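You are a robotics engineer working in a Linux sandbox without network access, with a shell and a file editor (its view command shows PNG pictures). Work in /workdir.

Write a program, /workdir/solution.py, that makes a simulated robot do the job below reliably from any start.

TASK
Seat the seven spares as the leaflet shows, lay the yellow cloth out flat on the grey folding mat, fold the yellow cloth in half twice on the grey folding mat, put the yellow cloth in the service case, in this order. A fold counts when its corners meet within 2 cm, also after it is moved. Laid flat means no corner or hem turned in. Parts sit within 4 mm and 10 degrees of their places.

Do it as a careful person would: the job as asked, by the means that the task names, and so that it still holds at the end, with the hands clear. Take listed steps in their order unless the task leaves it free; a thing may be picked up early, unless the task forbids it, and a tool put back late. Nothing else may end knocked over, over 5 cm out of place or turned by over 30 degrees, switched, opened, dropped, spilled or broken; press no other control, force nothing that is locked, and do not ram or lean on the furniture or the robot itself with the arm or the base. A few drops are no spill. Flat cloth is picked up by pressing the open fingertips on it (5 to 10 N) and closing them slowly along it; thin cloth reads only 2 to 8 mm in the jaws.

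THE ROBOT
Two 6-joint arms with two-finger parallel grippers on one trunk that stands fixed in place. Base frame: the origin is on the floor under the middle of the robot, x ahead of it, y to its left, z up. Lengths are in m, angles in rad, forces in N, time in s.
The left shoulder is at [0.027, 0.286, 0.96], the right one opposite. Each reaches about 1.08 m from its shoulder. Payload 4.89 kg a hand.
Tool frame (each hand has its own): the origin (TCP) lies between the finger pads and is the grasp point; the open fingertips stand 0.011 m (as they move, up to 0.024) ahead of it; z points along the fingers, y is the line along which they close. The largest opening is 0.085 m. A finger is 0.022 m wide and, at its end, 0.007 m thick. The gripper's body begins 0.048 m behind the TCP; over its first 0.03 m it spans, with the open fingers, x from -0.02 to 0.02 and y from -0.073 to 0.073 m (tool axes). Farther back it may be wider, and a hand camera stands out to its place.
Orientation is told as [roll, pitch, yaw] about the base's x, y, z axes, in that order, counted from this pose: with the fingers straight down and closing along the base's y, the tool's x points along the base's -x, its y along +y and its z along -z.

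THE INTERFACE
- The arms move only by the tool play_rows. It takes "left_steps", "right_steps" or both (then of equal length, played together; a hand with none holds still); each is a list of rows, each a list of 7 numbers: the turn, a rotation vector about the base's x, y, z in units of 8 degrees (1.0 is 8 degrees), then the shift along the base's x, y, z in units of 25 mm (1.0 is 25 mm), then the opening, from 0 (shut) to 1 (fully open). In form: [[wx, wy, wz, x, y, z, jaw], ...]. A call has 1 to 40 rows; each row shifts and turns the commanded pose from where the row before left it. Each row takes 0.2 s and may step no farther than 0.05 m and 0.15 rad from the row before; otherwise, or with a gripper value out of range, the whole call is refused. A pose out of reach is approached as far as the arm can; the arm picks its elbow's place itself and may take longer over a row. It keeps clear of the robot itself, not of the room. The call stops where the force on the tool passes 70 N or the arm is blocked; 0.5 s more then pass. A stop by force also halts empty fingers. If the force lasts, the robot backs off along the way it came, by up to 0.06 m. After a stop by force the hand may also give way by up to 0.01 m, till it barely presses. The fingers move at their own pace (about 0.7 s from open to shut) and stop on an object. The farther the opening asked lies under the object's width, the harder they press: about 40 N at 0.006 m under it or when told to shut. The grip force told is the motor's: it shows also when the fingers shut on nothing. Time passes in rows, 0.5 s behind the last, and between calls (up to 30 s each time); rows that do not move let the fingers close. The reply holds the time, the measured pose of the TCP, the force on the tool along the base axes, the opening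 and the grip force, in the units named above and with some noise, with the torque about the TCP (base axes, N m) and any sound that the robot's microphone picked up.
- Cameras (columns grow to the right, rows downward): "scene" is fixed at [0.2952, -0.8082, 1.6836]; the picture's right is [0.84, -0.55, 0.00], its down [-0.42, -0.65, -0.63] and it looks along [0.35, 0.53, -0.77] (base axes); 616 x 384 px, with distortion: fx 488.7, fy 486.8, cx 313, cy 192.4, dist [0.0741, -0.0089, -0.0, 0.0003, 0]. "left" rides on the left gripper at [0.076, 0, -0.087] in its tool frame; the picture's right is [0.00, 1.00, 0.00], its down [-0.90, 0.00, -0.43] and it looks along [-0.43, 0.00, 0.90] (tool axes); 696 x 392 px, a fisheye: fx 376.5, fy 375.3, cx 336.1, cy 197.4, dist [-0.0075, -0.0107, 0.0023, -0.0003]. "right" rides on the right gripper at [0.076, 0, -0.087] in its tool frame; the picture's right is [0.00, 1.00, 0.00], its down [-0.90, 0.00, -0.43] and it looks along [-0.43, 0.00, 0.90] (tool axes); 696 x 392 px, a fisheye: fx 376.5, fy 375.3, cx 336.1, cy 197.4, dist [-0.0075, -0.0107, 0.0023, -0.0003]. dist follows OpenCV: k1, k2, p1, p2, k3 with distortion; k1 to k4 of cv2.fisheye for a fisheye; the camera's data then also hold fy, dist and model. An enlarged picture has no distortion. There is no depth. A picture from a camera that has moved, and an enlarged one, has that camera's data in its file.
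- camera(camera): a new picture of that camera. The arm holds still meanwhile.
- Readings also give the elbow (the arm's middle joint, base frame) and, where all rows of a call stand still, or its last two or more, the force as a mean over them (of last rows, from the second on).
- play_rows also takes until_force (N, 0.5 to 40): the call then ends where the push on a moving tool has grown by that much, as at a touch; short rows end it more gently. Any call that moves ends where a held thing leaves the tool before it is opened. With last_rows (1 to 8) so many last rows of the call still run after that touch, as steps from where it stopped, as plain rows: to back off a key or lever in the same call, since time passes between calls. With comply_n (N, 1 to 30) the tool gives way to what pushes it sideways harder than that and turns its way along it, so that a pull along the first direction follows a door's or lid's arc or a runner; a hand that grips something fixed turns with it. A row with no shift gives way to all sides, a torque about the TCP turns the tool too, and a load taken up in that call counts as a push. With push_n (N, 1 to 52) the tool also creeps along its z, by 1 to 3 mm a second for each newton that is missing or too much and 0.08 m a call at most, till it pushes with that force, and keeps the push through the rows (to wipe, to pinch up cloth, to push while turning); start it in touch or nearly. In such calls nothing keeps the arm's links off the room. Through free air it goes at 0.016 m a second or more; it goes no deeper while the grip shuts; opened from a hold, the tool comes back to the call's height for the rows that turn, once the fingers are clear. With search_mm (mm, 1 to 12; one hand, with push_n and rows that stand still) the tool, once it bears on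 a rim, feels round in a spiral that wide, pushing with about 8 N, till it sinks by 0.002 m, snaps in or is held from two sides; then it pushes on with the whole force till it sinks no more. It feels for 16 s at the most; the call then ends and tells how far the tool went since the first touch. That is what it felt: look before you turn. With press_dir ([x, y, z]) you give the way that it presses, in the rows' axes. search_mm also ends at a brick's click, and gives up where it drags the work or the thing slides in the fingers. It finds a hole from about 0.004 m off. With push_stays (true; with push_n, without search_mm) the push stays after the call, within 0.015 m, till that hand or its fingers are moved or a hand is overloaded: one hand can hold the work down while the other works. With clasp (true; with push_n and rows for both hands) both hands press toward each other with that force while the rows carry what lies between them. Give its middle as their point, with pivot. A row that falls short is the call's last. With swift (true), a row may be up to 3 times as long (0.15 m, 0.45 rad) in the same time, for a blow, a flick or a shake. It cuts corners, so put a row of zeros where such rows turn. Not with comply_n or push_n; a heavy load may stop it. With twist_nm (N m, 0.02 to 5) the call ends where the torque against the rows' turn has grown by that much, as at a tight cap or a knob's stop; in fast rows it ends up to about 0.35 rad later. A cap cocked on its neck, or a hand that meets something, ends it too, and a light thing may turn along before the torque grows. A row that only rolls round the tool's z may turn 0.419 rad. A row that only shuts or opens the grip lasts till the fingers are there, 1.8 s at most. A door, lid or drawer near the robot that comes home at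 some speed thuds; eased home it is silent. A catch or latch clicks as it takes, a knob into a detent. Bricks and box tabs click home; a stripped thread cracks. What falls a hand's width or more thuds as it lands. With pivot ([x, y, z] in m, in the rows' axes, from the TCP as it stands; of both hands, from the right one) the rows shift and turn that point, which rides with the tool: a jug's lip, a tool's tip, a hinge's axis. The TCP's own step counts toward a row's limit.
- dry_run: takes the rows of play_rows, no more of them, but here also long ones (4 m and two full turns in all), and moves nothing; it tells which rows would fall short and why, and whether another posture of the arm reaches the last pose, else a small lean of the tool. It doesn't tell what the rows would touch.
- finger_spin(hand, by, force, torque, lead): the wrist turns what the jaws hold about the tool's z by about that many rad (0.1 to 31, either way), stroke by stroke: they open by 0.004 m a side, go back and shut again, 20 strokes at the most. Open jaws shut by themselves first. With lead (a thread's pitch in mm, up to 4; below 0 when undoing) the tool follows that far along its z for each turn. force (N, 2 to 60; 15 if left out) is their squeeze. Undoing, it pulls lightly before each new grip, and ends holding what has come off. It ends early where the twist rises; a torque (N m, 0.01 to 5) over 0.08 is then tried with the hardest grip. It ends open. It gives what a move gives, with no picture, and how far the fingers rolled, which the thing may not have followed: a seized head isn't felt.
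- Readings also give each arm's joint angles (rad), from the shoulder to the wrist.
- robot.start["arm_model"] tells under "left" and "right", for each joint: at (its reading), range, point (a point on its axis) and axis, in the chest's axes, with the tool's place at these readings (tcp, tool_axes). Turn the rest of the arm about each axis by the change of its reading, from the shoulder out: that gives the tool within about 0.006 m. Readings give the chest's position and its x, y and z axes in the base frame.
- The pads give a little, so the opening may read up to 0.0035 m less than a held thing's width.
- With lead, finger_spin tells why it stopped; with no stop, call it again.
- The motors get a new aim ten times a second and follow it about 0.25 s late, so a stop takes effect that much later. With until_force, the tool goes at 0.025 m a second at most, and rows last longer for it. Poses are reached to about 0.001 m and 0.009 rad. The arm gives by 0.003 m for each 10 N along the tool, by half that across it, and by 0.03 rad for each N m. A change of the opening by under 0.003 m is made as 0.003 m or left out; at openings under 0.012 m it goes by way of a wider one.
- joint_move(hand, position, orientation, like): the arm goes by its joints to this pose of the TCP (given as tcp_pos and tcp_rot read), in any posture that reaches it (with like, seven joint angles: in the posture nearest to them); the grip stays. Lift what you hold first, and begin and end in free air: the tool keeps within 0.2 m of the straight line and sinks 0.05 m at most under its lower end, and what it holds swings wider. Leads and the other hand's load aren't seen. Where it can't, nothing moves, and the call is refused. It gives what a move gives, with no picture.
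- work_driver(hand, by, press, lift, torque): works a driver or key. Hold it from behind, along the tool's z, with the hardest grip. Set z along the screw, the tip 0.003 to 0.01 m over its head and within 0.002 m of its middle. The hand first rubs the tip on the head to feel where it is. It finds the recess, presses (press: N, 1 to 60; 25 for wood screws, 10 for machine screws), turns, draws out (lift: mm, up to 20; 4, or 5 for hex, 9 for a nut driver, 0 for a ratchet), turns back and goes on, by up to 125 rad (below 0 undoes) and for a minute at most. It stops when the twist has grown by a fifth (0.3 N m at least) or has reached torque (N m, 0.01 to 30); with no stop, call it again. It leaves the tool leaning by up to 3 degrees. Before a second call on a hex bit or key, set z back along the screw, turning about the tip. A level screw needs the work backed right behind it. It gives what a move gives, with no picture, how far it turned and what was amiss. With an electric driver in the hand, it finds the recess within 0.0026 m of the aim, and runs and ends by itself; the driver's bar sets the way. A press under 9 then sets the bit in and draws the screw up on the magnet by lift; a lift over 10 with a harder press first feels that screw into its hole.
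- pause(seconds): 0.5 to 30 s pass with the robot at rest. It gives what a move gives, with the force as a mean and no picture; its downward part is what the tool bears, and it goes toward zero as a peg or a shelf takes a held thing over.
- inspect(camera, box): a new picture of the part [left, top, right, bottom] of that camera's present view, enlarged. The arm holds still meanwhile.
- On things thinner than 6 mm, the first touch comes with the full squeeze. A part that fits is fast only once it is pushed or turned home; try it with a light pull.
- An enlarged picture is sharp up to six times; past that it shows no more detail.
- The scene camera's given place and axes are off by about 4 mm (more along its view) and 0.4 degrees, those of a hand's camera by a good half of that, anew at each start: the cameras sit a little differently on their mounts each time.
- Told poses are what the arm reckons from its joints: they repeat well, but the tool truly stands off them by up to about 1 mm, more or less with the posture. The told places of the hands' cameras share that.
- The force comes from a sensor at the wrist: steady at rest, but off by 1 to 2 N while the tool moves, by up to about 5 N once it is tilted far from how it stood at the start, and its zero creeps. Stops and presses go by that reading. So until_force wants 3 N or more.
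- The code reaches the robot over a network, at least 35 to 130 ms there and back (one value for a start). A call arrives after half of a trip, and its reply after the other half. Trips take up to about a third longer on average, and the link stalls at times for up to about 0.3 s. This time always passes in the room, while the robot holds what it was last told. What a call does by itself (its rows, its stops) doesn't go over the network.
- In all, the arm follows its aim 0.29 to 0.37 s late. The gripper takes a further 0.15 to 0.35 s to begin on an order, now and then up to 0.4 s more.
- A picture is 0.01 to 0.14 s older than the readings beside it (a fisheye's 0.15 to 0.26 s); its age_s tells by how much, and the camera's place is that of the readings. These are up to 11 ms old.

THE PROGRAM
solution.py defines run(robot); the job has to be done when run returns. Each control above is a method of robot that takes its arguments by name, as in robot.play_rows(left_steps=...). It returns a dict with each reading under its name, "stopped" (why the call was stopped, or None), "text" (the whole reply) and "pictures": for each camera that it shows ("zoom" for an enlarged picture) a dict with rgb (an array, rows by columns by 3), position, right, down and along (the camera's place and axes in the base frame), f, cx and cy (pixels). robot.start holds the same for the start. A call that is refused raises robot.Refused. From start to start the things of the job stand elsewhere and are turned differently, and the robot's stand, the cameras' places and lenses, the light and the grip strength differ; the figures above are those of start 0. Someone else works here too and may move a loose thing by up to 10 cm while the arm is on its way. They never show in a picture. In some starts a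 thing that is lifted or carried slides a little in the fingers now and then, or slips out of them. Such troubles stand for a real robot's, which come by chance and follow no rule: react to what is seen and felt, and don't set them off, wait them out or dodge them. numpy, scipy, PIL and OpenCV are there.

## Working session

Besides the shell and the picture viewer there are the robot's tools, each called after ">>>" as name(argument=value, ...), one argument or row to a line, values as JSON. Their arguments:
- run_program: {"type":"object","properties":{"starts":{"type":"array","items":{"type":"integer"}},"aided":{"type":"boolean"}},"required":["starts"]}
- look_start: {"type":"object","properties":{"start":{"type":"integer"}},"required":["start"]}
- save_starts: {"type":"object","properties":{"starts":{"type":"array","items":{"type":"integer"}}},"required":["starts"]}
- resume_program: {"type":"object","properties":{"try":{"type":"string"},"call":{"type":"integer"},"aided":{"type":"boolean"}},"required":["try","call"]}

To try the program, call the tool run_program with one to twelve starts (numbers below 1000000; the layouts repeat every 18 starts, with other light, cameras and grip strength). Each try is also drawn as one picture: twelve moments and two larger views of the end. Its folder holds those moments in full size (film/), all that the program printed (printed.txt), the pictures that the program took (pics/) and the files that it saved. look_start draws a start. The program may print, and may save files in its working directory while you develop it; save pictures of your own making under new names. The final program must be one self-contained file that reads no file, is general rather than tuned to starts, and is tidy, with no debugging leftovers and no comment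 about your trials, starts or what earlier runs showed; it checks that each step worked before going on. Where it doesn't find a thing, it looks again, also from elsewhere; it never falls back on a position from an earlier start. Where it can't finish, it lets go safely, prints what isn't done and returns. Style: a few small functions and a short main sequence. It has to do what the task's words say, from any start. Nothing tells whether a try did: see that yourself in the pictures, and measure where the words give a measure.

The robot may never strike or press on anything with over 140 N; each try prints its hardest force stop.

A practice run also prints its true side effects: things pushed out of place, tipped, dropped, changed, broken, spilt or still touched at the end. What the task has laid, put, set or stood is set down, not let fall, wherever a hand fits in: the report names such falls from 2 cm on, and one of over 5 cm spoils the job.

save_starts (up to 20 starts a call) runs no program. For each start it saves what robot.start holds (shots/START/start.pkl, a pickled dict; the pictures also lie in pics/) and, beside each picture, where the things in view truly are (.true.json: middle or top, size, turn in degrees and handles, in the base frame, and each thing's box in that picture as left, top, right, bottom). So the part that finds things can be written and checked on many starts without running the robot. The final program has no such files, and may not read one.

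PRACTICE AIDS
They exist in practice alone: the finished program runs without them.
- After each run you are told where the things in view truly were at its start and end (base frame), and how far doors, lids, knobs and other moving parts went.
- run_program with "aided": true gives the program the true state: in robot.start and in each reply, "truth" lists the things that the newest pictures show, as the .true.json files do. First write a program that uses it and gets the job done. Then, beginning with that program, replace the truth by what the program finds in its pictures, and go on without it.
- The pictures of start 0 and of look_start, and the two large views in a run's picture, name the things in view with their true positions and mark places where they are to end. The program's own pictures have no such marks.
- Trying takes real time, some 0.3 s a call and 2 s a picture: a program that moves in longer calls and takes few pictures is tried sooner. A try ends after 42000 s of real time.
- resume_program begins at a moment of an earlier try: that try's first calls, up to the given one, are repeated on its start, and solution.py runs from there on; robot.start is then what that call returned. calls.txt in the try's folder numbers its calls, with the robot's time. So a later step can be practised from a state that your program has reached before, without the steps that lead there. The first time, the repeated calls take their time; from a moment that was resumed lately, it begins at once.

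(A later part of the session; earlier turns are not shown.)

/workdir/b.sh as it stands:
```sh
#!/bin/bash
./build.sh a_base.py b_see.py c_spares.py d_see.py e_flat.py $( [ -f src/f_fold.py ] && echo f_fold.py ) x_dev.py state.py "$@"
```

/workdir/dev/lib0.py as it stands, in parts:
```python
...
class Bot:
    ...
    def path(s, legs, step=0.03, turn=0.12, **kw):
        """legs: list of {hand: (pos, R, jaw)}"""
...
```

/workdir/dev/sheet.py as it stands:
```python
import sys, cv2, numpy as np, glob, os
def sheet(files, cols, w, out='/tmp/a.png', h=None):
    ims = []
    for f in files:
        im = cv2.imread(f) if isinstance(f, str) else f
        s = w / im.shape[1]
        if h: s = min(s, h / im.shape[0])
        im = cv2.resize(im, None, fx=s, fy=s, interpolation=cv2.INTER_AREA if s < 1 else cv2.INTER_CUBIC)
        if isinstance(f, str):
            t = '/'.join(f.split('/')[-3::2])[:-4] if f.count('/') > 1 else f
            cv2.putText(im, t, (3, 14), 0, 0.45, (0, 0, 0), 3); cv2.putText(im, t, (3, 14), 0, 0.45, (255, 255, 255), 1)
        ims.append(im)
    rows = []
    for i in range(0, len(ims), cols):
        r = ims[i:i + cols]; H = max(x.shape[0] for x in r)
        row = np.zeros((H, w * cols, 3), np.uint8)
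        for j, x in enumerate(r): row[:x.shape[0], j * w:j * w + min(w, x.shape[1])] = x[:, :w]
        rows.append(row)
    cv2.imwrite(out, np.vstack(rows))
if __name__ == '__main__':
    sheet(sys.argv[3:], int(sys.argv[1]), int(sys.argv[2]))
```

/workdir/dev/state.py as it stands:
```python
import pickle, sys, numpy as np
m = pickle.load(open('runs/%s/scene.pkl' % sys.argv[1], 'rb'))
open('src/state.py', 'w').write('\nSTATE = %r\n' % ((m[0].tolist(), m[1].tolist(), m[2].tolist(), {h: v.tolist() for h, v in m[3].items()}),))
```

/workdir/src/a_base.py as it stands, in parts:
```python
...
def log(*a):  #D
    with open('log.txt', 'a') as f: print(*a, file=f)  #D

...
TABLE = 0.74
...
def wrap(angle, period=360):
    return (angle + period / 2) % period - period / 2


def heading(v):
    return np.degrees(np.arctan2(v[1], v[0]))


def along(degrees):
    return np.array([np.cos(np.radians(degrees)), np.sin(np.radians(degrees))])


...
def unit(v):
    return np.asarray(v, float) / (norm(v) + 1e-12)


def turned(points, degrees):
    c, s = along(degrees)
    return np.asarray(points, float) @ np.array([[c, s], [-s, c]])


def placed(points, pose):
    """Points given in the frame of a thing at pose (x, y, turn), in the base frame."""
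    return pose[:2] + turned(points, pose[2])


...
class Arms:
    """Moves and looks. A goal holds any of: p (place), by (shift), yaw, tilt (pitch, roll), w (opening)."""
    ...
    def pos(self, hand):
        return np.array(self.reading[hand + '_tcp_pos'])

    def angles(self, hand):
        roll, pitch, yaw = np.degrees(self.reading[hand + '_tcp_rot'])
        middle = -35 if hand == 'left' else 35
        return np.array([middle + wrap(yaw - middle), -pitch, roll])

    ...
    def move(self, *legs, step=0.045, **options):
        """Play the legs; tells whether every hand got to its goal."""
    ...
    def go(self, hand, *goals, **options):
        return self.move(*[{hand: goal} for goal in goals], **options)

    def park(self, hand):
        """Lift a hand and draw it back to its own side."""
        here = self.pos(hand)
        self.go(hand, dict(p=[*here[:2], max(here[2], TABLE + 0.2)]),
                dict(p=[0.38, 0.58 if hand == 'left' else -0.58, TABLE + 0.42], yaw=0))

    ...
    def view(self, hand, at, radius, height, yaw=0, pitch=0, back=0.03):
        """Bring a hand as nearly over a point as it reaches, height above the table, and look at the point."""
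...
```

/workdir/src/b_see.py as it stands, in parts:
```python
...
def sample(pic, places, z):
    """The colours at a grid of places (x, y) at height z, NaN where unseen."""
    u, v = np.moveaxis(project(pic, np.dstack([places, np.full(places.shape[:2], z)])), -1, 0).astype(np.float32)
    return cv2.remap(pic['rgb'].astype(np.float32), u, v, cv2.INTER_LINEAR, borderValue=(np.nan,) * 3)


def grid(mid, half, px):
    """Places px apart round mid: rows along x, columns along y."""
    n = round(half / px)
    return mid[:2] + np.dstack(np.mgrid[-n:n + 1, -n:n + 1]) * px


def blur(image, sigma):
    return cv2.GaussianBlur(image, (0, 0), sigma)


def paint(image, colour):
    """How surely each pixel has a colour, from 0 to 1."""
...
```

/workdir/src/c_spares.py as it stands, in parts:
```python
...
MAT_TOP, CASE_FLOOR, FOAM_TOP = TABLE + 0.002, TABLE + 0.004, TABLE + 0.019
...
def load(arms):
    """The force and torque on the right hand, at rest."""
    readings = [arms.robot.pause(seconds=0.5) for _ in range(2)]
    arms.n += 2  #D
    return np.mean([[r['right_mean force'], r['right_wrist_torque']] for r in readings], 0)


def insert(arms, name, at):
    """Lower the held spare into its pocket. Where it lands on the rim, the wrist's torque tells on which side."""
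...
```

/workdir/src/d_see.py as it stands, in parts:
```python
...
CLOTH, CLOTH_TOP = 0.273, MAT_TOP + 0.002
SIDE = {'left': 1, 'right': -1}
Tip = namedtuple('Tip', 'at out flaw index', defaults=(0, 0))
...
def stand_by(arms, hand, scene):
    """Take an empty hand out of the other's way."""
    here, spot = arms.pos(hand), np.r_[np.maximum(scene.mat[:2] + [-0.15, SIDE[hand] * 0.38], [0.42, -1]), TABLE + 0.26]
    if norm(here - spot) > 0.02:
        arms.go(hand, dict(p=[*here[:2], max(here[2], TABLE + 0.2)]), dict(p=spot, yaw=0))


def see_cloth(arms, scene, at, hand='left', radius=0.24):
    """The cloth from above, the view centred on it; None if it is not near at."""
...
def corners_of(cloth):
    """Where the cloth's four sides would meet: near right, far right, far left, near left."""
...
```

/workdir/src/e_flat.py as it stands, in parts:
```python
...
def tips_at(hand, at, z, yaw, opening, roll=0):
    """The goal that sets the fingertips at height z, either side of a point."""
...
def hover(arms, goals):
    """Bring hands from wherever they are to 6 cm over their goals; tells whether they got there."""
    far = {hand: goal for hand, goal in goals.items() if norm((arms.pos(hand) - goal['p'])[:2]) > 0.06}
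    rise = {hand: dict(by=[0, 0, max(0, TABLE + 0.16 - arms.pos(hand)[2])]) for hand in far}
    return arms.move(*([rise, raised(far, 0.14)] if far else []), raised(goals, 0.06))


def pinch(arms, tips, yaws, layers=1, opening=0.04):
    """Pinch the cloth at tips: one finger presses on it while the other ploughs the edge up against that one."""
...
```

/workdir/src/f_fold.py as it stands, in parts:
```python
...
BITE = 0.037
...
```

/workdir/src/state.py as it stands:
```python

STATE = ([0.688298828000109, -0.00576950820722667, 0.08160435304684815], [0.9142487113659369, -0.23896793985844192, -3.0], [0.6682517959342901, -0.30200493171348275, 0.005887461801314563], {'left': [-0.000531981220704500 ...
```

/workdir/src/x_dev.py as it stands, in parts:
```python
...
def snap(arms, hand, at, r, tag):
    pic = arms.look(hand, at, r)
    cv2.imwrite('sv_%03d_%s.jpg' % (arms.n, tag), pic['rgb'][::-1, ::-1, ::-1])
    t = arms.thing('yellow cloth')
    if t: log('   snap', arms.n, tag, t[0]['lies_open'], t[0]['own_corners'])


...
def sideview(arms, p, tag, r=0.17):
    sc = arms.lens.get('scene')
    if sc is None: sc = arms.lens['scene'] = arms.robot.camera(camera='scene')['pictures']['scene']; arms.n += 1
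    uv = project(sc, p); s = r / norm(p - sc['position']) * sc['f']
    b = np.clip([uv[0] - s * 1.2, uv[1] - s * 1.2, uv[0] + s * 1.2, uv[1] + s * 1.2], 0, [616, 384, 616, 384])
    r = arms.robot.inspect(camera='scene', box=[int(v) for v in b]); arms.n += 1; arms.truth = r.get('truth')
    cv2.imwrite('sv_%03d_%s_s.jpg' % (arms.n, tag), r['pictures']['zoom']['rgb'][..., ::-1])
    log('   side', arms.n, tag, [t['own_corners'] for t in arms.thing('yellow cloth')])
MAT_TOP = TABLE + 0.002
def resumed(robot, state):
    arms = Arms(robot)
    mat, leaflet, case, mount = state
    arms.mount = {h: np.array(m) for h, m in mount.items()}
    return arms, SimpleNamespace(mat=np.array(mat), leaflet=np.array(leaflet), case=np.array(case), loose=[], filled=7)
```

View /tmp/a.png

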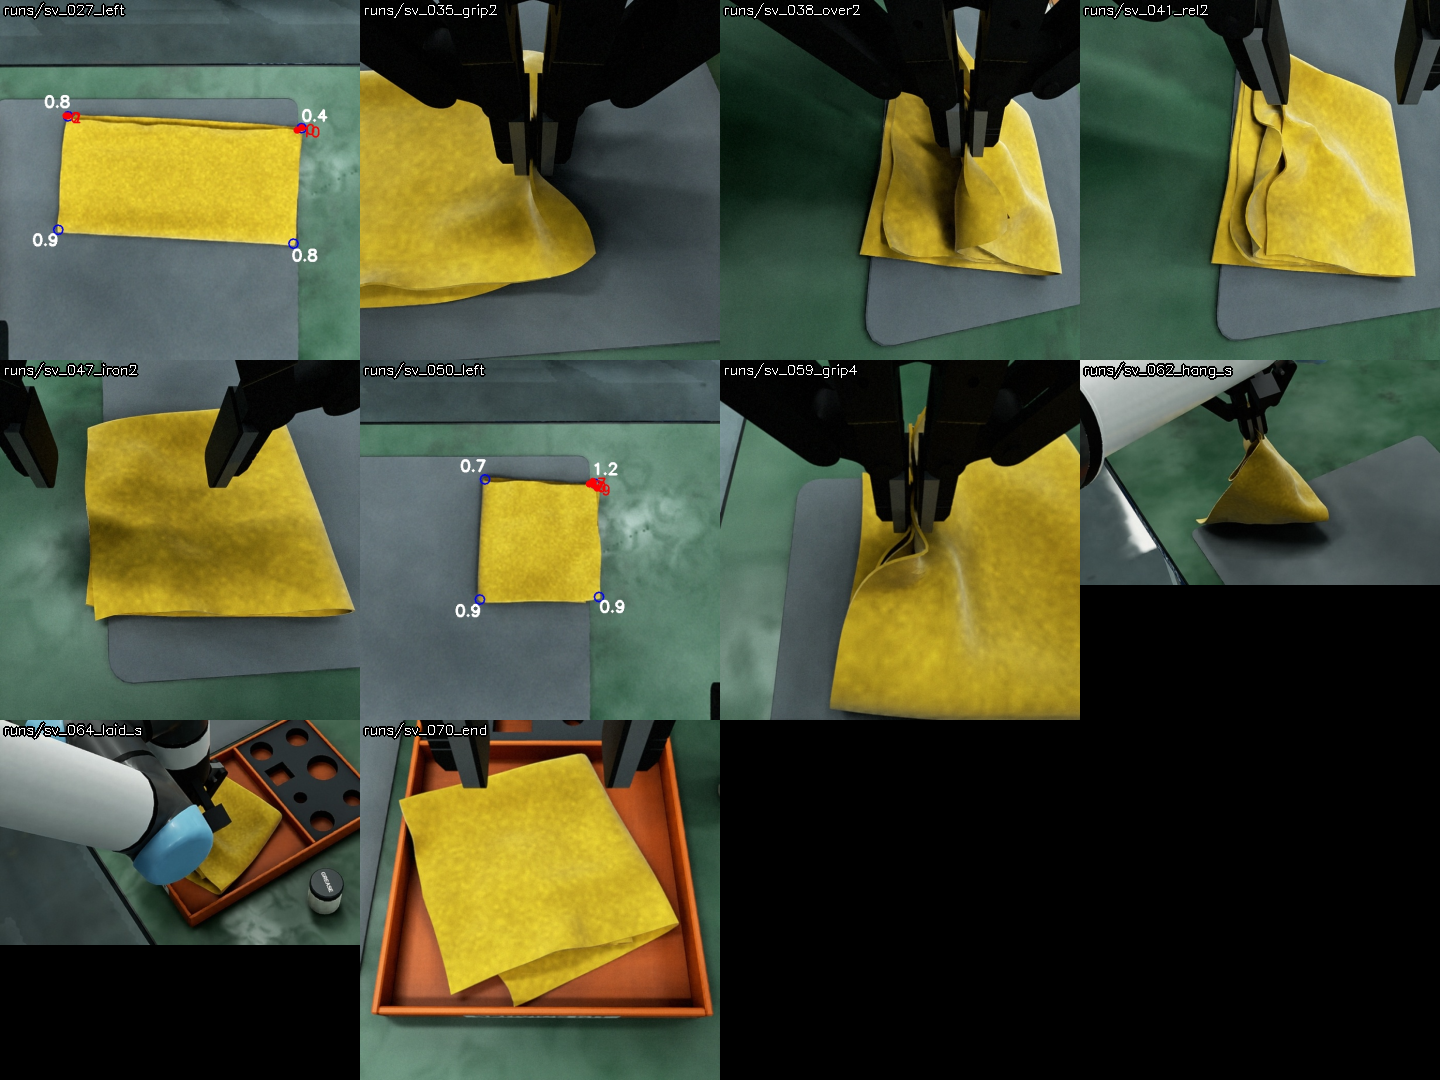

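```bash
cd /workdir && sed -n 158,166p runs/036_start0/calls.txt; cat > src/m_y4.py <<'EOF'


def run(robot):
    arms, scene = resumed(robot, STATE)
    cloth = see_cloth(arms, scene, np.array([0.61, 0.11]))
    nr, fr, fl, nl = corners_of(cloth)
    stand_by(arms, 'left', scene)
    out = turned(unit(nl - nr), 90)
    hem = Tip(nl + 0.065 * unit(nr - nl), out)
    yaw = wrap(heading(out) - 90)
    at = hem.at - out * 0.017
    hover(arms, {'right': tips_at('right', at, 0.75, yaw, 0.04)})
    for roll in 1, 2, 3, 4, 5, 6, 7, 8:
        arms.go('right', tips_at('right', at, 0.753, yaw, 0.04, -roll))
        free = load(arms)
        arms.go('right', tips_at('right', at, 0.7445, yaw, 0.04, -roll), step=0.003)
        arms.move({'right': {}, 'n': 6}, push_n=10, push_stays=True)
        force, torque = load(arms) - free
        log(roll, arms.pos('right'), arms.angles('right'), force, torque, 'lever', (np.array([-torque[1], torque[0]]) - 0.022 * force[:2]) / force[2] * 1000)
    arms.go('right', dict(by=[0, 0, 0.03]))
    pinch(arms, {'right': hem}, {'right': yaw}, 9)
    snap(arms, 'right', arms.pos('right') - [0, 0, 0.02], 0.07, 'grip4')
    end = placed([-0.059 - 0.069 + BITE, 0.004], scene.case)
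    arms.go('right', tips_at('right', hem.at - 0.07 * out, MAT_TOP + 0.08, yaw, 0), tips_at('right', hem.at - 0.07 * out, MAT_TOP + 0.15, yaw, 0), step=0.02)
    sideview(arms, arms.pos('right') - [0, 0, 0.07], 'hang', 0.12)
    arms.go('right', tips_at('right', end + [0.07, 0], CASE_FLOOR + 0.15, 90, 0), step=0.03)
    arms.go('right', *[tips_at('right', end + [s, 0], CASE_FLOOR + h, 90, 0) for s, h in ((0.055, 0.11), (0.03, 0.07), (0.01, 0.04), (0, 0.014))], step=0.015)
    snap(arms, 'right', arms.pos('right') - [0, 0, 0.02], 0.09, 'laid')
    arms.go('right', dict(w=0.05, by=[-0.015, 0, 0]), dict(by=[0, 0, 0.08]), step=0.015)
    pic = arms.view('right', np.r_[placed([-0.059, 0], scene.case), 0.75], 0.11, 0.2)
    snap(arms, 'right', np.r_[placed([-0.059, 0], scene.case), 0.75], 0.11, 'end')
EOF
./b.sh m_y4.py
```

```text
158 311.4 s pause
159 311.4 s inspect
160 313.8 s play_rows
161 314.8 s pause
162 314.9 s inspect
163 317.6 s play_rows
164 321.3 s play_rows
165 322.4 s pause
166 322.4 s inspect
1285 solution.py
```

>>> resume_program(
  try="036_start0",
  call=162,
  aided=true,
)

```text
start 0: the program ran to its end; ended at 422 s after 85 calls; force stops 0; side effects: none; picture: runs/037_start0/film.png
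truly, at the start (base frame, m): oil bottle middle [0.934, -0.503, 0.782], turned -118.0 degrees; grease pot middle [0.675, -0.454, 0.762], turned -106.0 degrees; filter cartridge middle [0.686, -0.575, 0.764], turned 101.0 degrees; spare relay middle [0.744, -0.593, 0.762], turned -172.0 degrees; shock absorber middle [0.751, -0.52, 0.77], turned -180.0 degrees; suction cup middle [0.637, -0.559, 0.761], turned 163.0 degrees; suction cup middle [0.776, -0.453, 0.761], turned 144.0 degrees; yellow cloth middle [0.683, 0.315, 0.757], its own corners [[0.713, 0.378, 0.741], [0.668, 0.319, 0.741], [0.639, 0.185, 0.741], [0.685, 0.328, 0.776]], 21% lying open; grey folding mat top [0.688, -0.007, 0.742], turned -90.0 degrees; case top [0.611, -0.3, 0.744], turned -90.0 degrees
truly, at the end (base frame, m): oil bottle middle [0.934, -0.503, 0.782], turned -118.0 degrees; grease pot middle [0.675, -0.454, 0.762], turned -106.0 degrees; filter cartridge middle [0.686, -0.575, 0.764], turned 101.0 degrees; spare relay middle [0.744, -0.593, 0.762], turned -172.0 degrees; shock absorber middle [0.751, -0.52, 0.77], turned -180.0 degrees; suction cup middle [0.637, -0.559, 0.761], turned 163.0 degrees; suction cup middle [0.776, -0.453, 0.761], turned 144.0 degrees; yellow cloth middle [0.593, -0.295, 0.752], its own corners [[0.525, -0.261, 0.745], [0.545, -0.252, 0.76], [0.528, -0.25, 0.758], [0.524, -0.253, 0.758]], 24% lying open; grey folding mat top [0.688, -0.007, 0.742], turned -90.0 degrees; case top [0.611, -0.3, 0.744], turned -90.0 degrees; service case middle [0.67, -0.3, 0.752], turned -90.0 degrees; yellow plug middle [0.662, 0.664, 0.747], turned -90.0 degrees; leaflet middle [1.011, -0.241, 0.873], turned -93.0 degrees
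```

```bash
cd /workdir; cat runs/037_start0/log.txt | cut -c1-200; python3 dev/sheet.py 4 360 $(ls runs/037_start0/sv_*.jpg | tail -n +2)
```

```text
   cloth 5 left area 0.26 0.26 [[0.544, 0.176, 0.743], [0.543, 0.172, 0.745], [0.548, 0.181, 0.752], [0.54, 0.176, 0.75]]
1 [0.5563 0.115  0.7653] [85.8291  0.1146 -1.8908] [ 0.9  -1.4   9.81] [-0.015 -0.175 -0.025] lever [15.8206  1.6106]
2 [0.5571 0.1151 0.7648] [85.7145  0.1146 -2.4637] [ 0.35  -1.755  9.99 ] [-0.045 -0.315 -0.03 ] lever [30.7608 -0.6396]
3 [0.5563 0.1156 0.7649] [86.1156 -0.1146 -3.2659] [-0.09  -1.435 10.65 ] [-0.035 -0.09  -0.035] lever [ 8.6366 -0.3221]
4 [0.555  0.1154 0.7654] [86.1156 -0.     -4.068 ] [-1.75  -1.985 10.715] [-0.07   0.17   0.045] lever [-12.2725  -2.4573]
5 [0.5548 0.1146 0.7657] [85.5999 -0.1146 -4.9274] [-1.795 -1.98  10.355] [-0.105  0.215  0.035] lever [-16.9493  -5.9334]
6 [0.5538 0.1157 0.7659] [85.7145 -0.1146 -6.0161] [-2.355 -2.225 10.93 ] [-0.04   0.275  0.01 ] lever [-20.4199   0.8188]
7 [0.5538 0.1148 0.7664] [86.0583 -0.     -6.8755] [-1.57  -1.985 10.915] [-0.065  0.3    0.035] lever [-24.3207  -1.9542]
8 [0.5535 0.115  0.7667] [86.1156 -0.2865 -7.7922] [-2.42 -1.33 10.47] [0.04  0.31  0.015] lever [-24.5234   6.6151]
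   edge right 1.2 0.1
 69  402s( 365) shut     right p=[0.5673 0.1132 0.7678] a=[86.  0. -6.] w=0.0048 F=[-3.7 -0.7  6.7] g=10
 70  403s( 371) pinch    right p=[0.567  0.1135 0.784 ] a=[86.  0. -6.] w=0.0045 F=[ 0.1 -0.2 -0.7] g=9
   snap 72 grip4 0.23 [[0.548, 0.152, 0.765], [0.564, 0.157, 0.769], [0.555, 0.148, 0.796], [0.558, 0.144, 0.809]]
   side 75 hang [[[0.587, 0.148, 0.902], [0.602, 0.154, 0.902], [0.612, 0.148, 0.932], [0.606, 0.147, 0.938]]]
   snap 79 laid 0.21 [[0.553, -0.273, 0.774], [0.565, -0.26, 0.77], [0.567, -0.266, 0.797], [0.578, -0.27, 0.811]]
   snap 85 end 0.24 [[0.525, -0.261, 0.745], [0.545, -0.252, 0.76], [0.528, -0.25, 0.758], [0.524, -0.253, 0.758]]
```

View /tmp/a.png

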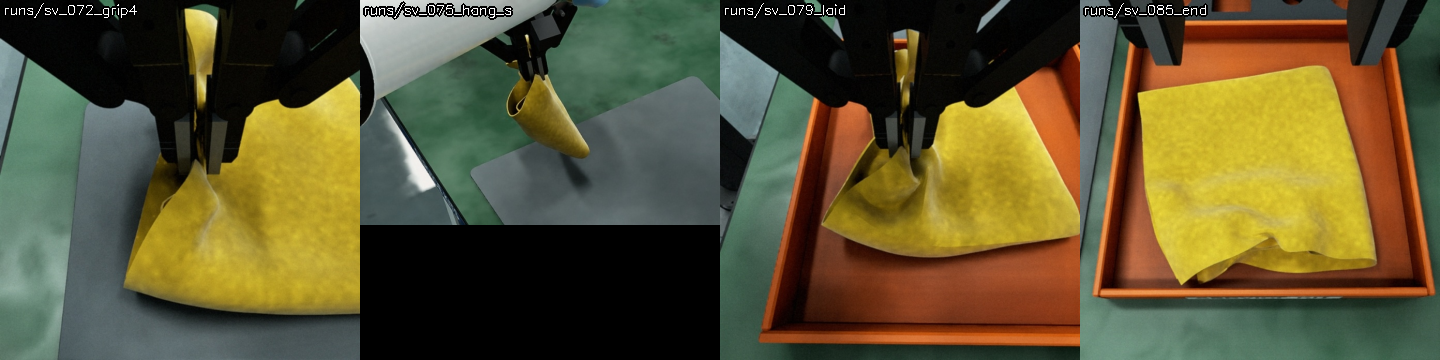

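```bash
cd /workdir && cat > src/m_y4.py <<'EOF'


def run(robot):
    arms, scene = resumed(robot, STATE)
    cloth = see_cloth(arms, scene, np.array([0.61, 0.11]))
    nr, fr, fl, nl = corners_of(cloth)
    stand_by(arms, 'left', scene)
    out = turned(unit(fr - nr), -90)
    hem = Tip((nr + fr) / 2, out)
    yaw = wrap(heading(out) + 90)
    pinch(arms, {'right': hem}, {'right': yaw}, 6, 0.036)
    snap(arms, 'right', arms.pos('right') - [0, 0, 0.02], 0.07, 'grip4')
    end = placed([-0.059, -0.069 + 0.033], scene.case)
    arms.go('right', tips_at('right', hem.at + 0.02 * out, MAT_TOP + 0.06, yaw, 0), tips_at('right', end + [0, 0.11], MAT_TOP + 0.06, 0, 0), step=0.02)
    snap(arms, 'right', arms.pos('right') - [0, -0.04, 0.04], 0.09, 'rim')
    arms.go('right', *[tips_at('right', end + [0, s], CASE_FLOOR + h, 0, 0) for s, h in ((0.02, 0.05), (0, 0.025), (0, 0.01))], step=0.015)
    snap(arms, 'right', arms.pos('right') - [0, -0.04, 0.02], 0.09, 'laid')
    arms.move({'right': dict(w=0.05, by=[0, -0.018, 0]), 'n': 5}, {'right': {}, 'n': 3}, {'right': dict(by=[0, 0, 0.08])}, step=0.015)
    pic = arms.view('right', np.r_[placed([-0.059, 0], scene.case), 0.75], 0.11, 0.2)
    snap(arms, 'right', np.r_[placed([-0.059, 0], scene.case), 0.75], 0.11, 'end')
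EOF
./b.sh m_y4.py
```

```text
1274 solution.py
```

>>> resume_program(
  try="036_start0",
  call=162,
  aided=true,
)

```text
start 0: the program ran to its end; ended at 348 s after 26 calls; force stops 0; side effects: none; picture: runs/038_start0/film.png
truly, at the start (base frame, m): oil bottle middle [0.934, -0.503, 0.782], turned -118.0 degrees; grease pot middle [0.675, -0.454, 0.762], turned -106.0 degrees; filter cartridge middle [0.686, -0.575, 0.764], turned 101.0 degrees; spare relay middle [0.744, -0.593, 0.762], turned -172.0 degrees; shock absorber middle [0.751, -0.52, 0.77], turned -180.0 degrees; suction cup middle [0.637, -0.559, 0.761], turned 163.0 degrees; suction cup middle [0.776, -0.453, 0.761], turned 144.0 degrees; yellow cloth middle [0.683, 0.315, 0.757], its own corners [[0.713, 0.378, 0.741], [0.668, 0.319, 0.741], [0.639, 0.185, 0.741], [0.685, 0.328, 0.776]], 21% lying open; grey folding mat top [0.688, -0.007, 0.742], turned -90.0 degrees; case top [0.611, -0.3, 0.744], turned -90.0 degrees
truly, at the end (base frame, m): oil bottle middle [0.934, -0.503, 0.782], turned -118.0 degrees; grease pot middle [0.675, -0.454, 0.762], turned -106.0 degrees; filter cartridge middle [0.686, -0.575, 0.764], turned 101.0 degrees; spare relay middle [0.744, -0.593, 0.762], turned -172.0 degrees; shock absorber middle [0.751, -0.52, 0.77], turned -180.0 degrees; suction cup middle [0.637, -0.559, 0.761], turned 163.0 degrees; suction cup middle [0.776, -0.453, 0.761], turned 144.0 degrees; yellow cloth middle [0.606, -0.295, 0.749], its own corners [[0.54, -0.229, 0.745], [0.541, -0.233, 0.752], [0.544, -0.23, 0.757], [0.537, -0.238, 0.754]], 26% lying open; grey folding mat top [0.688, -0.007, 0.742], turned -90.0 degrees; case top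 [0.611, -0.3, 0.744], turned -90.0 degrees; service case middle [0.67, -0.3, 0.752], turned -90.0 degrees; yellow plug middle [0.662, 0.664, 0.747], turned -90.0 degrees; leaflet middle [1.011, -0.241, 0.873], turned -93.0 degrees
```

```bash
cd /workdir; cat runs/038_start0/log.txt | cut -c1-200; python3 dev/sheet.py 4 360 $(ls runs/038_start0/sv_*.jpg | tail -n +2)
```

```text
   cloth 5 left area 0.26 0.26 [[0.544, 0.176, 0.743], [0.543, 0.172, 0.745], [0.548, 0.181, 0.752], [0.54, 0.176, 0.75]]
   edge right 3.2 -0.3
 11  329s(  31) shut     right p=[0.6091 0.0654 0.7687] a=[-3.  0.  4.] w=0.0081 F=[-1.2 -4.7  8.3] g=38
 12  331s(  42) pinch    right p=[0.6083 0.0668 0.785 ] a=[-3. -0.  4.] w=0.0031 F=[ 0.2 -0.1 -0.8] g=40
   snap 14 grip4 0.23 [[0.543, 0.174, 0.743], [0.542, 0.17, 0.745], [0.547, 0.179, 0.753], [0.539, 0.172, 0.751]]
   snap 17 rim 0.19 [[0.544, -0.133, 0.743], [0.544, -0.138, 0.749], [0.549, -0.133, 0.753], [0.541, -0.141, 0.751]]
   snap 20 laid 0.23 [[0.539, -0.229, 0.745], [0.541, -0.233, 0.751], [0.544, -0.23, 0.756], [0.537, -0.238, 0.754]]
   snap 26 end 0.26 [[0.54, -0.229, 0.745], [0.541, -0.233, 0.752], [0.544, -0.23, 0.757], [0.537, -0.238, 0.754]]
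```

View /tmp/a.png

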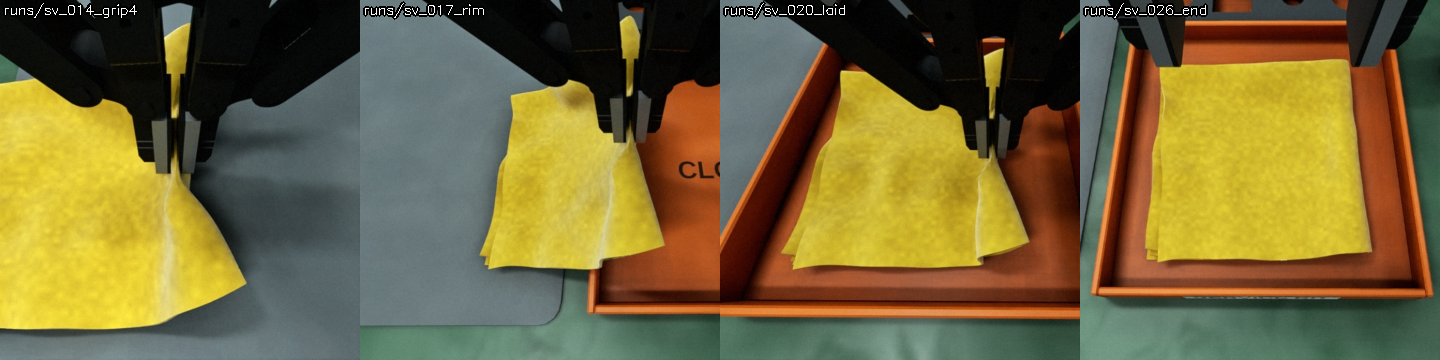

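```bash
cd /workdir && cat > dev/t9.py <<'EOF'
import sys, pickle, glob, numpy as np, cv2
sys.path.insert(0, 'dev'); from sheet import sheet
src = ''.join(open('src/' + f).read() for f in ('a_base.py', 'b_see.py', 'c_spares.py', 'd_see.py'))
exec(src)
def seams(pic, mid, px=0.0006, half=0.17):
    im = sample(pic, grid(mid, half, px), CLOTH_TOP)
    mask = paint(blur(im, 1), 'yellow') > 0.5
    g = np.log(np.nan_to_num(im[..., :2].mean(-1)) + 10).astype(np.float32)
    best = np.zeros_like(g)
    y, x = np.mgrid[-20:21, -20:21]
    for a in range(0, 180, 15):
        c, s = along(a); u, v = x * c + y * s, y * c - x * s
        env = np.exp(-u ** 2 / (2 * 7 ** 2) - v ** 2 / (2 * 1.2 ** 2))
        k1 = v * env; k1 /= abs(k1).sum() / 2
        k2 = (v ** 2 - 1.44) * env; k2 -= env * k2.sum() / env.sum(); k2 /= abs(k2).sum() / 2
        best = np.maximum(best, np.hypot(cv2.filter2D(g, -1, k1), cv2.filter2D(g, -1, k2)))
    inner = cv2.distanceTransform(np.uint8(cv2.morphologyEx(np.uint8(mask), cv2.MORPH_CLOSE, np.ones((9, 9)))), cv2.DIST_L2, 3) * px
    return im, best * (inner > 0.008)
if __name__ == '__main__':
    ims = []
    for f in sys.argv[1:]:
        pic, tr, mid = pickle.load(open(f, 'rb'))
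        im, b = seams(pic, mid)
        ims += [np.nan_to_num(im).astype(np.uint8)[..., ::-1].copy(), cv2.applyColorMap(np.uint8(np.clip(b / 0.2, 0, 1) * 255), cv2.COLORMAP_JET)]
        print(f, tr['lies_open'], np.percentile(b[b > 0], [50, 95, 99.5, 100]).round(3))
    sheet(ims, 4, 380)
EOF
python3 dev/t9.py runs/031_start5/sv_105_left.pkl runs/031_start8/sv_171_left.pkl runs/031_start8/sv_187_left.pkl runs/031_start3/sv_096_left.pkl runs/031_start13/sv_102_left.pkl runs/031_start1/sv_222_left.pkl runs/034_start0/sv_034_left.pkl runs/036_start0/sv_027_left.pkl
```

```text
runs/031_start5/sv_105_left.pkl 0.86 [0.013 0.029 0.121 0.269]
runs/031_start8/sv_171_left.pkl 0.87 [0.022 0.044 0.235 0.442]
runs/031_start8/sv_187_left.pkl 0.9 [0.021 0.065 0.495 0.967]
runs/031_start3/sv_096_left.pkl 0.86 [0.016 0.045 0.105 0.287]
runs/031_start13/sv_102_left.pkl 0.99 [0.014 0.023 0.033 0.171]
runs/031_start1/sv_222_left.pkl 0.96 [0.015 0.026 0.037 0.066]
runs/034_start0/sv_034_left.pkl 0.42 [0.024 0.068 0.152 0.298]
runs/036_start0/sv_027_left.pkl 0.52 [0.022 0.039 0.422 0.604]
```

View /tmp/a.png

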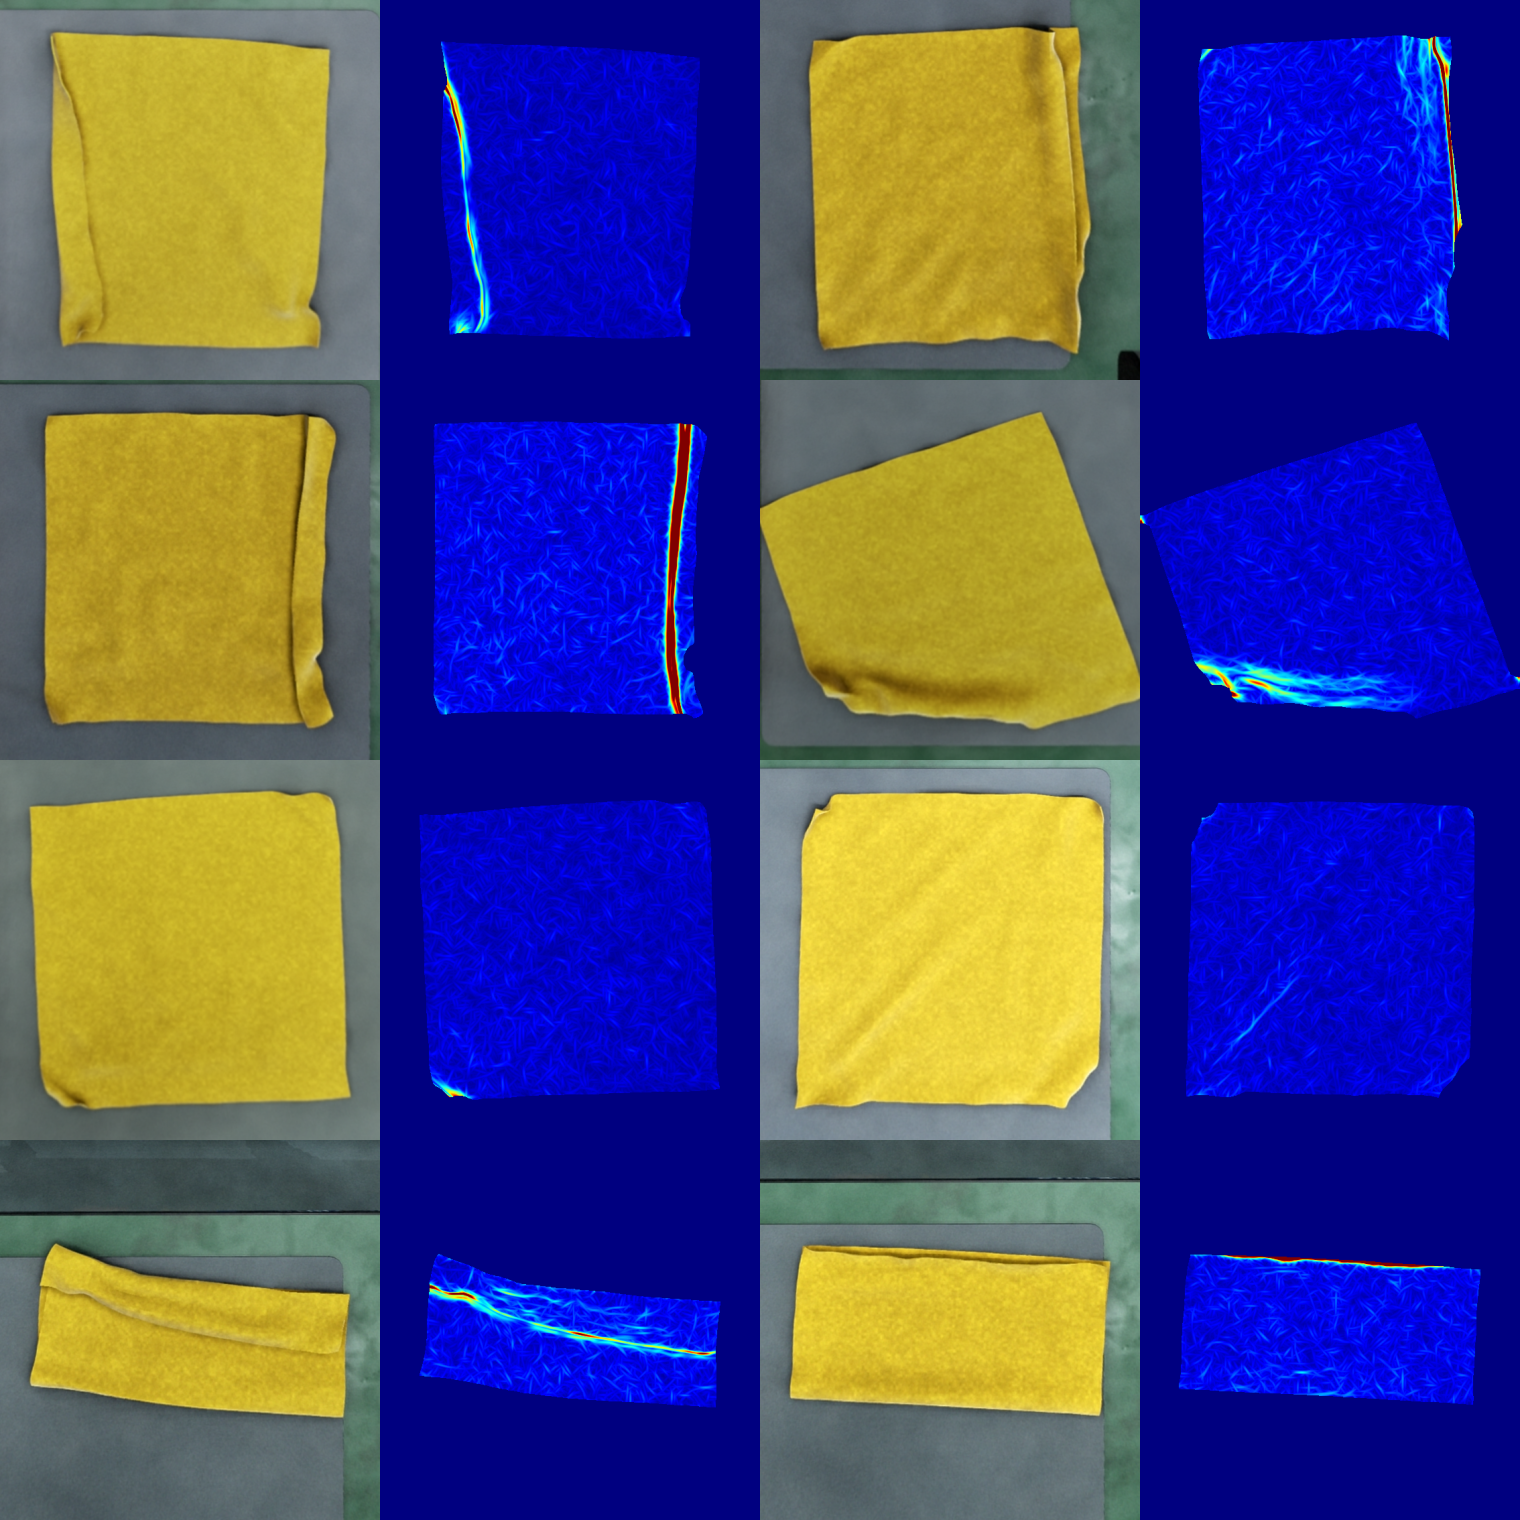

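```bash
cd /workdir && cat > src/m_y5.py <<'EOF'


def run(robot):
    arms = Arms(robot)
    def dry(tag, *legs):
        rows, end = arms.rows([{**leg, 'n': 4} for leg in legs], 1)
        r = robot.dry_run(**{h + '_steps': rows[h] for h in rows})
        log(tag, ' | '.join(l for l in r['text'].split('\n') if not l.startswith(('left_', 'right_', 'chest', 'clock')))[:330], [k for k in r if not k.startswith(('left', 'right'))] if tag == 'keys' else '')
    def both(x, z, width, y=0.143):
        return {hand: dict(p=[x, y + side * width / 2, TABLE + z], yaw=-side * 90) for hand, side in SIDE.items()}
    arms.move(both(0.45, 0.34, 0.24))
    dry('keys', both(0.3, 0.33, 0.24))
    for x, z in (0.23, 0.16), (0.23, 0.13), (0.25, 0.12), (0.27, 0.1), (0.31, 0.07), (0.33, 0.025):
        dry('hang %.2f %.2f' % (x, z), both(x, 0.33, 0.24), both(x, z, 0.24))
    for x in 0.37, 0.41:
        for roll in 45, 35, 25, 15:
            dry('fold %.2f %d' % (x, roll), both(0.5, 0.1, 0.16), {h: tips_at(h, np.array([x, 0.143 + s * 0.078]), 0.757, -90 * s, 0, s * roll) for h, s in SIDE.items()},
                {h: tips_at(h, np.array([x - 0.04, 0.143 + s * 0.078]), 0.768, -90 * s, 0, s * roll) for h, s in SIDE.items()})
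    arms.park('right')
    dry('fold2', {'left': tips_at('left', np.array([0.40, 0.02]), 0.745, 0, 0)}, {'left': tips_at('left', np.array([0.40, 0.29]), 0.757, 0, 0, -45)})
    arms.park('left')
    dry('stow', {'right': tips_at('right', np.array([0.41, 0.15]), 0.745, 0, 0)}, {'right': tips_at('right', np.array([0.41, -0.19]), 0.757, 0, 0)})
EOF
./b.sh m_y5.py
```

```text
1276 solution.py
```

>>> run_program(
  starts=[17],
  aided=true,
)

```text
start 17: the program ran to its end; ended at 13 s after 22 calls; force stops 0; side effects: none; picture: runs/039_start17/film.png
truly, at the start (base frame, m): oil bottle middle [0.477, -0.294, 0.782], turned -4.0 degrees; grease pot middle [0.381, -0.353, 0.762], turned -58.0 degrees; filter cartridge middle [0.485, -0.496, 0.764], turned 82.0 degrees; spare relay middle [0.562, -0.474, 0.762], turned 3.0 degrees; shock absorber middle [0.65, -0.379, 0.77], turned -166.0 degrees; suction cup middle [0.568, -0.39, 0.761], turned 111.0 degrees; suction cup middle [0.623, -0.282, 0.761], turned -71.0 degrees; yellow cloth middle [0.442, 0.478, 0.756], its own corners [[0.406, 0.552, 0.741], [0.406, 0.464, 0.743], [0.455, 0.348, 0.741], [0.505, 0.466, 0.747]], 23% lying open; grey folding mat top [0.488, 0.143, 0.742], turned -90.0 degrees; case top [0.411, -0.15, 0.744], turned -90.0 degrees; service case middle [0.47, -0.15, 0.752], turned -90.0 degrees; leaflet middle [0.81, -0.159, 0.873], turned -91.0 degrees
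truly, at the end (base frame, m): oil bottle middle [0.477, -0.294, 0.782], turned -4.0 degrees; grease pot middle [0.381, -0.353, 0.762], turned -58.0 degrees; filter cartridge middle [0.485, -0.496, 0.764], turned 82.0 degrees; spare relay middle [0.562, -0.474, 0.762], turned 3.0 degrees; shock absorber middle [0.65, -0.379, 0.77], turned -166.0 degrees; suction cup middle [0.568, -0.39, 0.761], turned 111.0 degrees; suction cup middle [0.623, -0.282, 0.761], turned -71.0 degrees; yellow cloth middle [0.442, 0.478, 0.756], its own corners [[0.406, 0.552, 0.741], [0.406, 0.464, 0.743], [0.455, 0.348, 0.741], [0.505, 0.466, 0.747]], 23% lying open; grey folding mat top [0.488, 0.143, 0.742], turned -90.0 degrees; case top [0.411, -0.15, 0.744], turned -90.0 degrees
```

```bash
cd /workdir && cat runs/039_start17/log.txt
```

```text
keys every row is in reach ['stopped', 'text', 'every row is in reach', 'truth', 'pictures']
hang 0.23 0.16 every row is in reach 
hang 0.23 0.13 every row is in reach 
hang 0.25 0.12 every row is in reach 
hang 0.27 0.10 every row is in reach 
hang 0.31 0.07 every row is in reach 
hang 0.33 0.03 every row is in reach 
fold 0.37 45 left hand would fall short: row 8, 9, 10, 11, 12 (row 8: the arm would meet the robot's body; short by 0.026 m and 0.14 rad; another posture of the arm reaches the last pose) 
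fold 0.37 35 left hand would fall short: row 8, 9, 10, 11, 12 (row 8: the arm would meet the robot's body; short by 0.012 m and 0.052 rad; another posture of the arm reaches the last pose) 
fold 0.37 25 left hand would fall short: row 9, 10, 11, 12 (row 9: the arm would meet the robot's body; short by 0.006 m and 0.0 rad; no clear posture reaches the last pose from here; it does with the tool turned by [0.0, 0.262, 0.0] rad about the base axes) 
fold 0.37 15 every row is in reach 
fold 0.41 45 left hand would fall short: row 9, 10, 11, 12 (row 9: the arm would meet the robot's body; short by 0.011 m and 0.017 rad; no clear posture reaches the last pose from here; it does with the tool turned by [0.14, 0.192, 0.122] rad about the base axes) 
fold 0.41 35 left hand would fall short: row 11, 12 (row 11: the arm would meet the robot's body; short by 0.006 m and 0.0 rad; no clear posture reaches the last pose from here; it does with the tool turned by [0.0, 0.262, 0.0] rad about the base axes) 
fold 0.41 25 every row is in reach 
fold 0.41 15 every row is in reach 
fold2 every row is in reach 
stow every row is in reach 
```

```bash
cd /workdir && cat > dev/t10.py <<'EOF'
import sys, json, glob, numpy as np
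exec(''.join(open('src/' + f).read() for f in ('a_base.py', 'b_see.py', 'c_spares.py', 'd_see.py', 'e_flat.py')))
for s in range(18):
    T = {}
    for f in glob.glob('shots/%d/**/*.true.json' % s, recursive=True):
        d = json.load(open(f)); d = d if isinstance(d, list) else d.get('things', d)
        for t in d: T[t['name']] = t
    if 'grey folding mat' not in T: print(s, list(T)); continue
    m = np.array(T['grey folding mat']['top'][:2]); c = m + [np.clip(0.3 * (0.6 - m[0]), -0.02, 0.02), 0]
    P = lambda h, at, yaw, roll=0: int(tips_at(h, c + at, 0.745, yaw, 0.04, roll)['tilt'][0])
    print(s, m, 'leaf', (np.array(T['leaflet']['centre'][:2]) - m).round(2) if 'leaflet' in T else None, 'L', P('left', [0.122, 0.078], -90), 'R', [P('right', [0.122, -0.078], y) for y in (90, 75, 60, -90, -105)],
          'f2', P('left', [-0.078, -0.122], 0), P('left', [-0.078, 0.1], 0, -45), 'stow', P('right', [-0.07, 0.015], 0), 'ironfar', P('left', [0.12, 0], -90), P('right', [0.12, -0.12], 45))
EOF
python3 dev/t10.py
```

```text
0 [ 0.688 -0.007] leaf None L 0 R [0, 0, 0, 0, 0] f2 0 0 stow 0 ironfar 0 0
1 [0.788 0.143] leaf None L 0 R [31, 21, 17, -31, -21] f2 0 0 stow 0 ironfar 0 9
2 [0.638 0.143] leaf None L 0 R [0, 0, 0, 0, 0] f2 0 0 stow 0 ironfar 0 0
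3 [0.788 0.093] leaf None L 0 R [19, 13, 10, -19, -13] f2 0 0 stow 0 ironfar 0 4
4 [ 0.738 -0.007] leaf None L 0 R [0, 0, 0, 0, 0] f2 0 0 stow 0 ironfar 0 0
5 [0.688 0.093] leaf [ 0.3  -0.24] L 0 R [0, 0, 0, 0, 0] f2 0 0 stow 0 ironfar 0 0
6 [ 0.738 -0.007] leaf None L 0 R [0, 0, 0, 0, 0] f2 0 0 stow 0 ironfar 0 0
7 [0.738 0.043] leaf None L 0 R [0, 0, 0, 0, 0] f2 0 0 stow 0 ironfar 0 0
8 [ 0.788 -0.007] leaf None L 0 R [0, 0, 0, 0, 0] f2 0 0 stow 0 ironfar 16 0
9 [0.688 0.043] leaf [ 0.31 -0.22] L 0 R [0, 0, 0, 0, 0] f2 0 0 stow 0 ironfar 0 0
10 [0.688 0.043] leaf None L 0 R [0, 0, 0, 0, 0] f2 0 0 stow 0 ironfar 0 0
11 [0.688 0.043] leaf None L 0 R [0, 0, 0, 0, 0] f2 0 0 stow 0 ironfar 0 0
12 [0.738 0.043] leaf None L 0 R [0, 0, 0, 0, 0] f2 0 0 stow 0 ironfar 0 0
13 [0.738 0.193] leaf None L 0 R [19, 14, 12, -19, -14] f2 0 0 stow 0 ironfar 0 5
14 [0.688 0.193] leaf None L 0 R [2, 1, 1, -2, -1] f2 0 0 stow 0 ironfar 0 0
15 [ 0.688 -0.007] leaf None L 0 R [0, 0, 0, 0, 0] f2 0 0 stow 0 ironfar 0 0
16 [0.788 0.093] leaf None L 0 R [19, 13, 10, -19, -13] f2 0 0 stow 0 ironfar 0 4
17 [0.488 0.143] leaf [ 0.32 -0.3 ] L 0 R [0, 0, 0, 0, 0] f2 0 0 stow 0 ironfar 0 0
```

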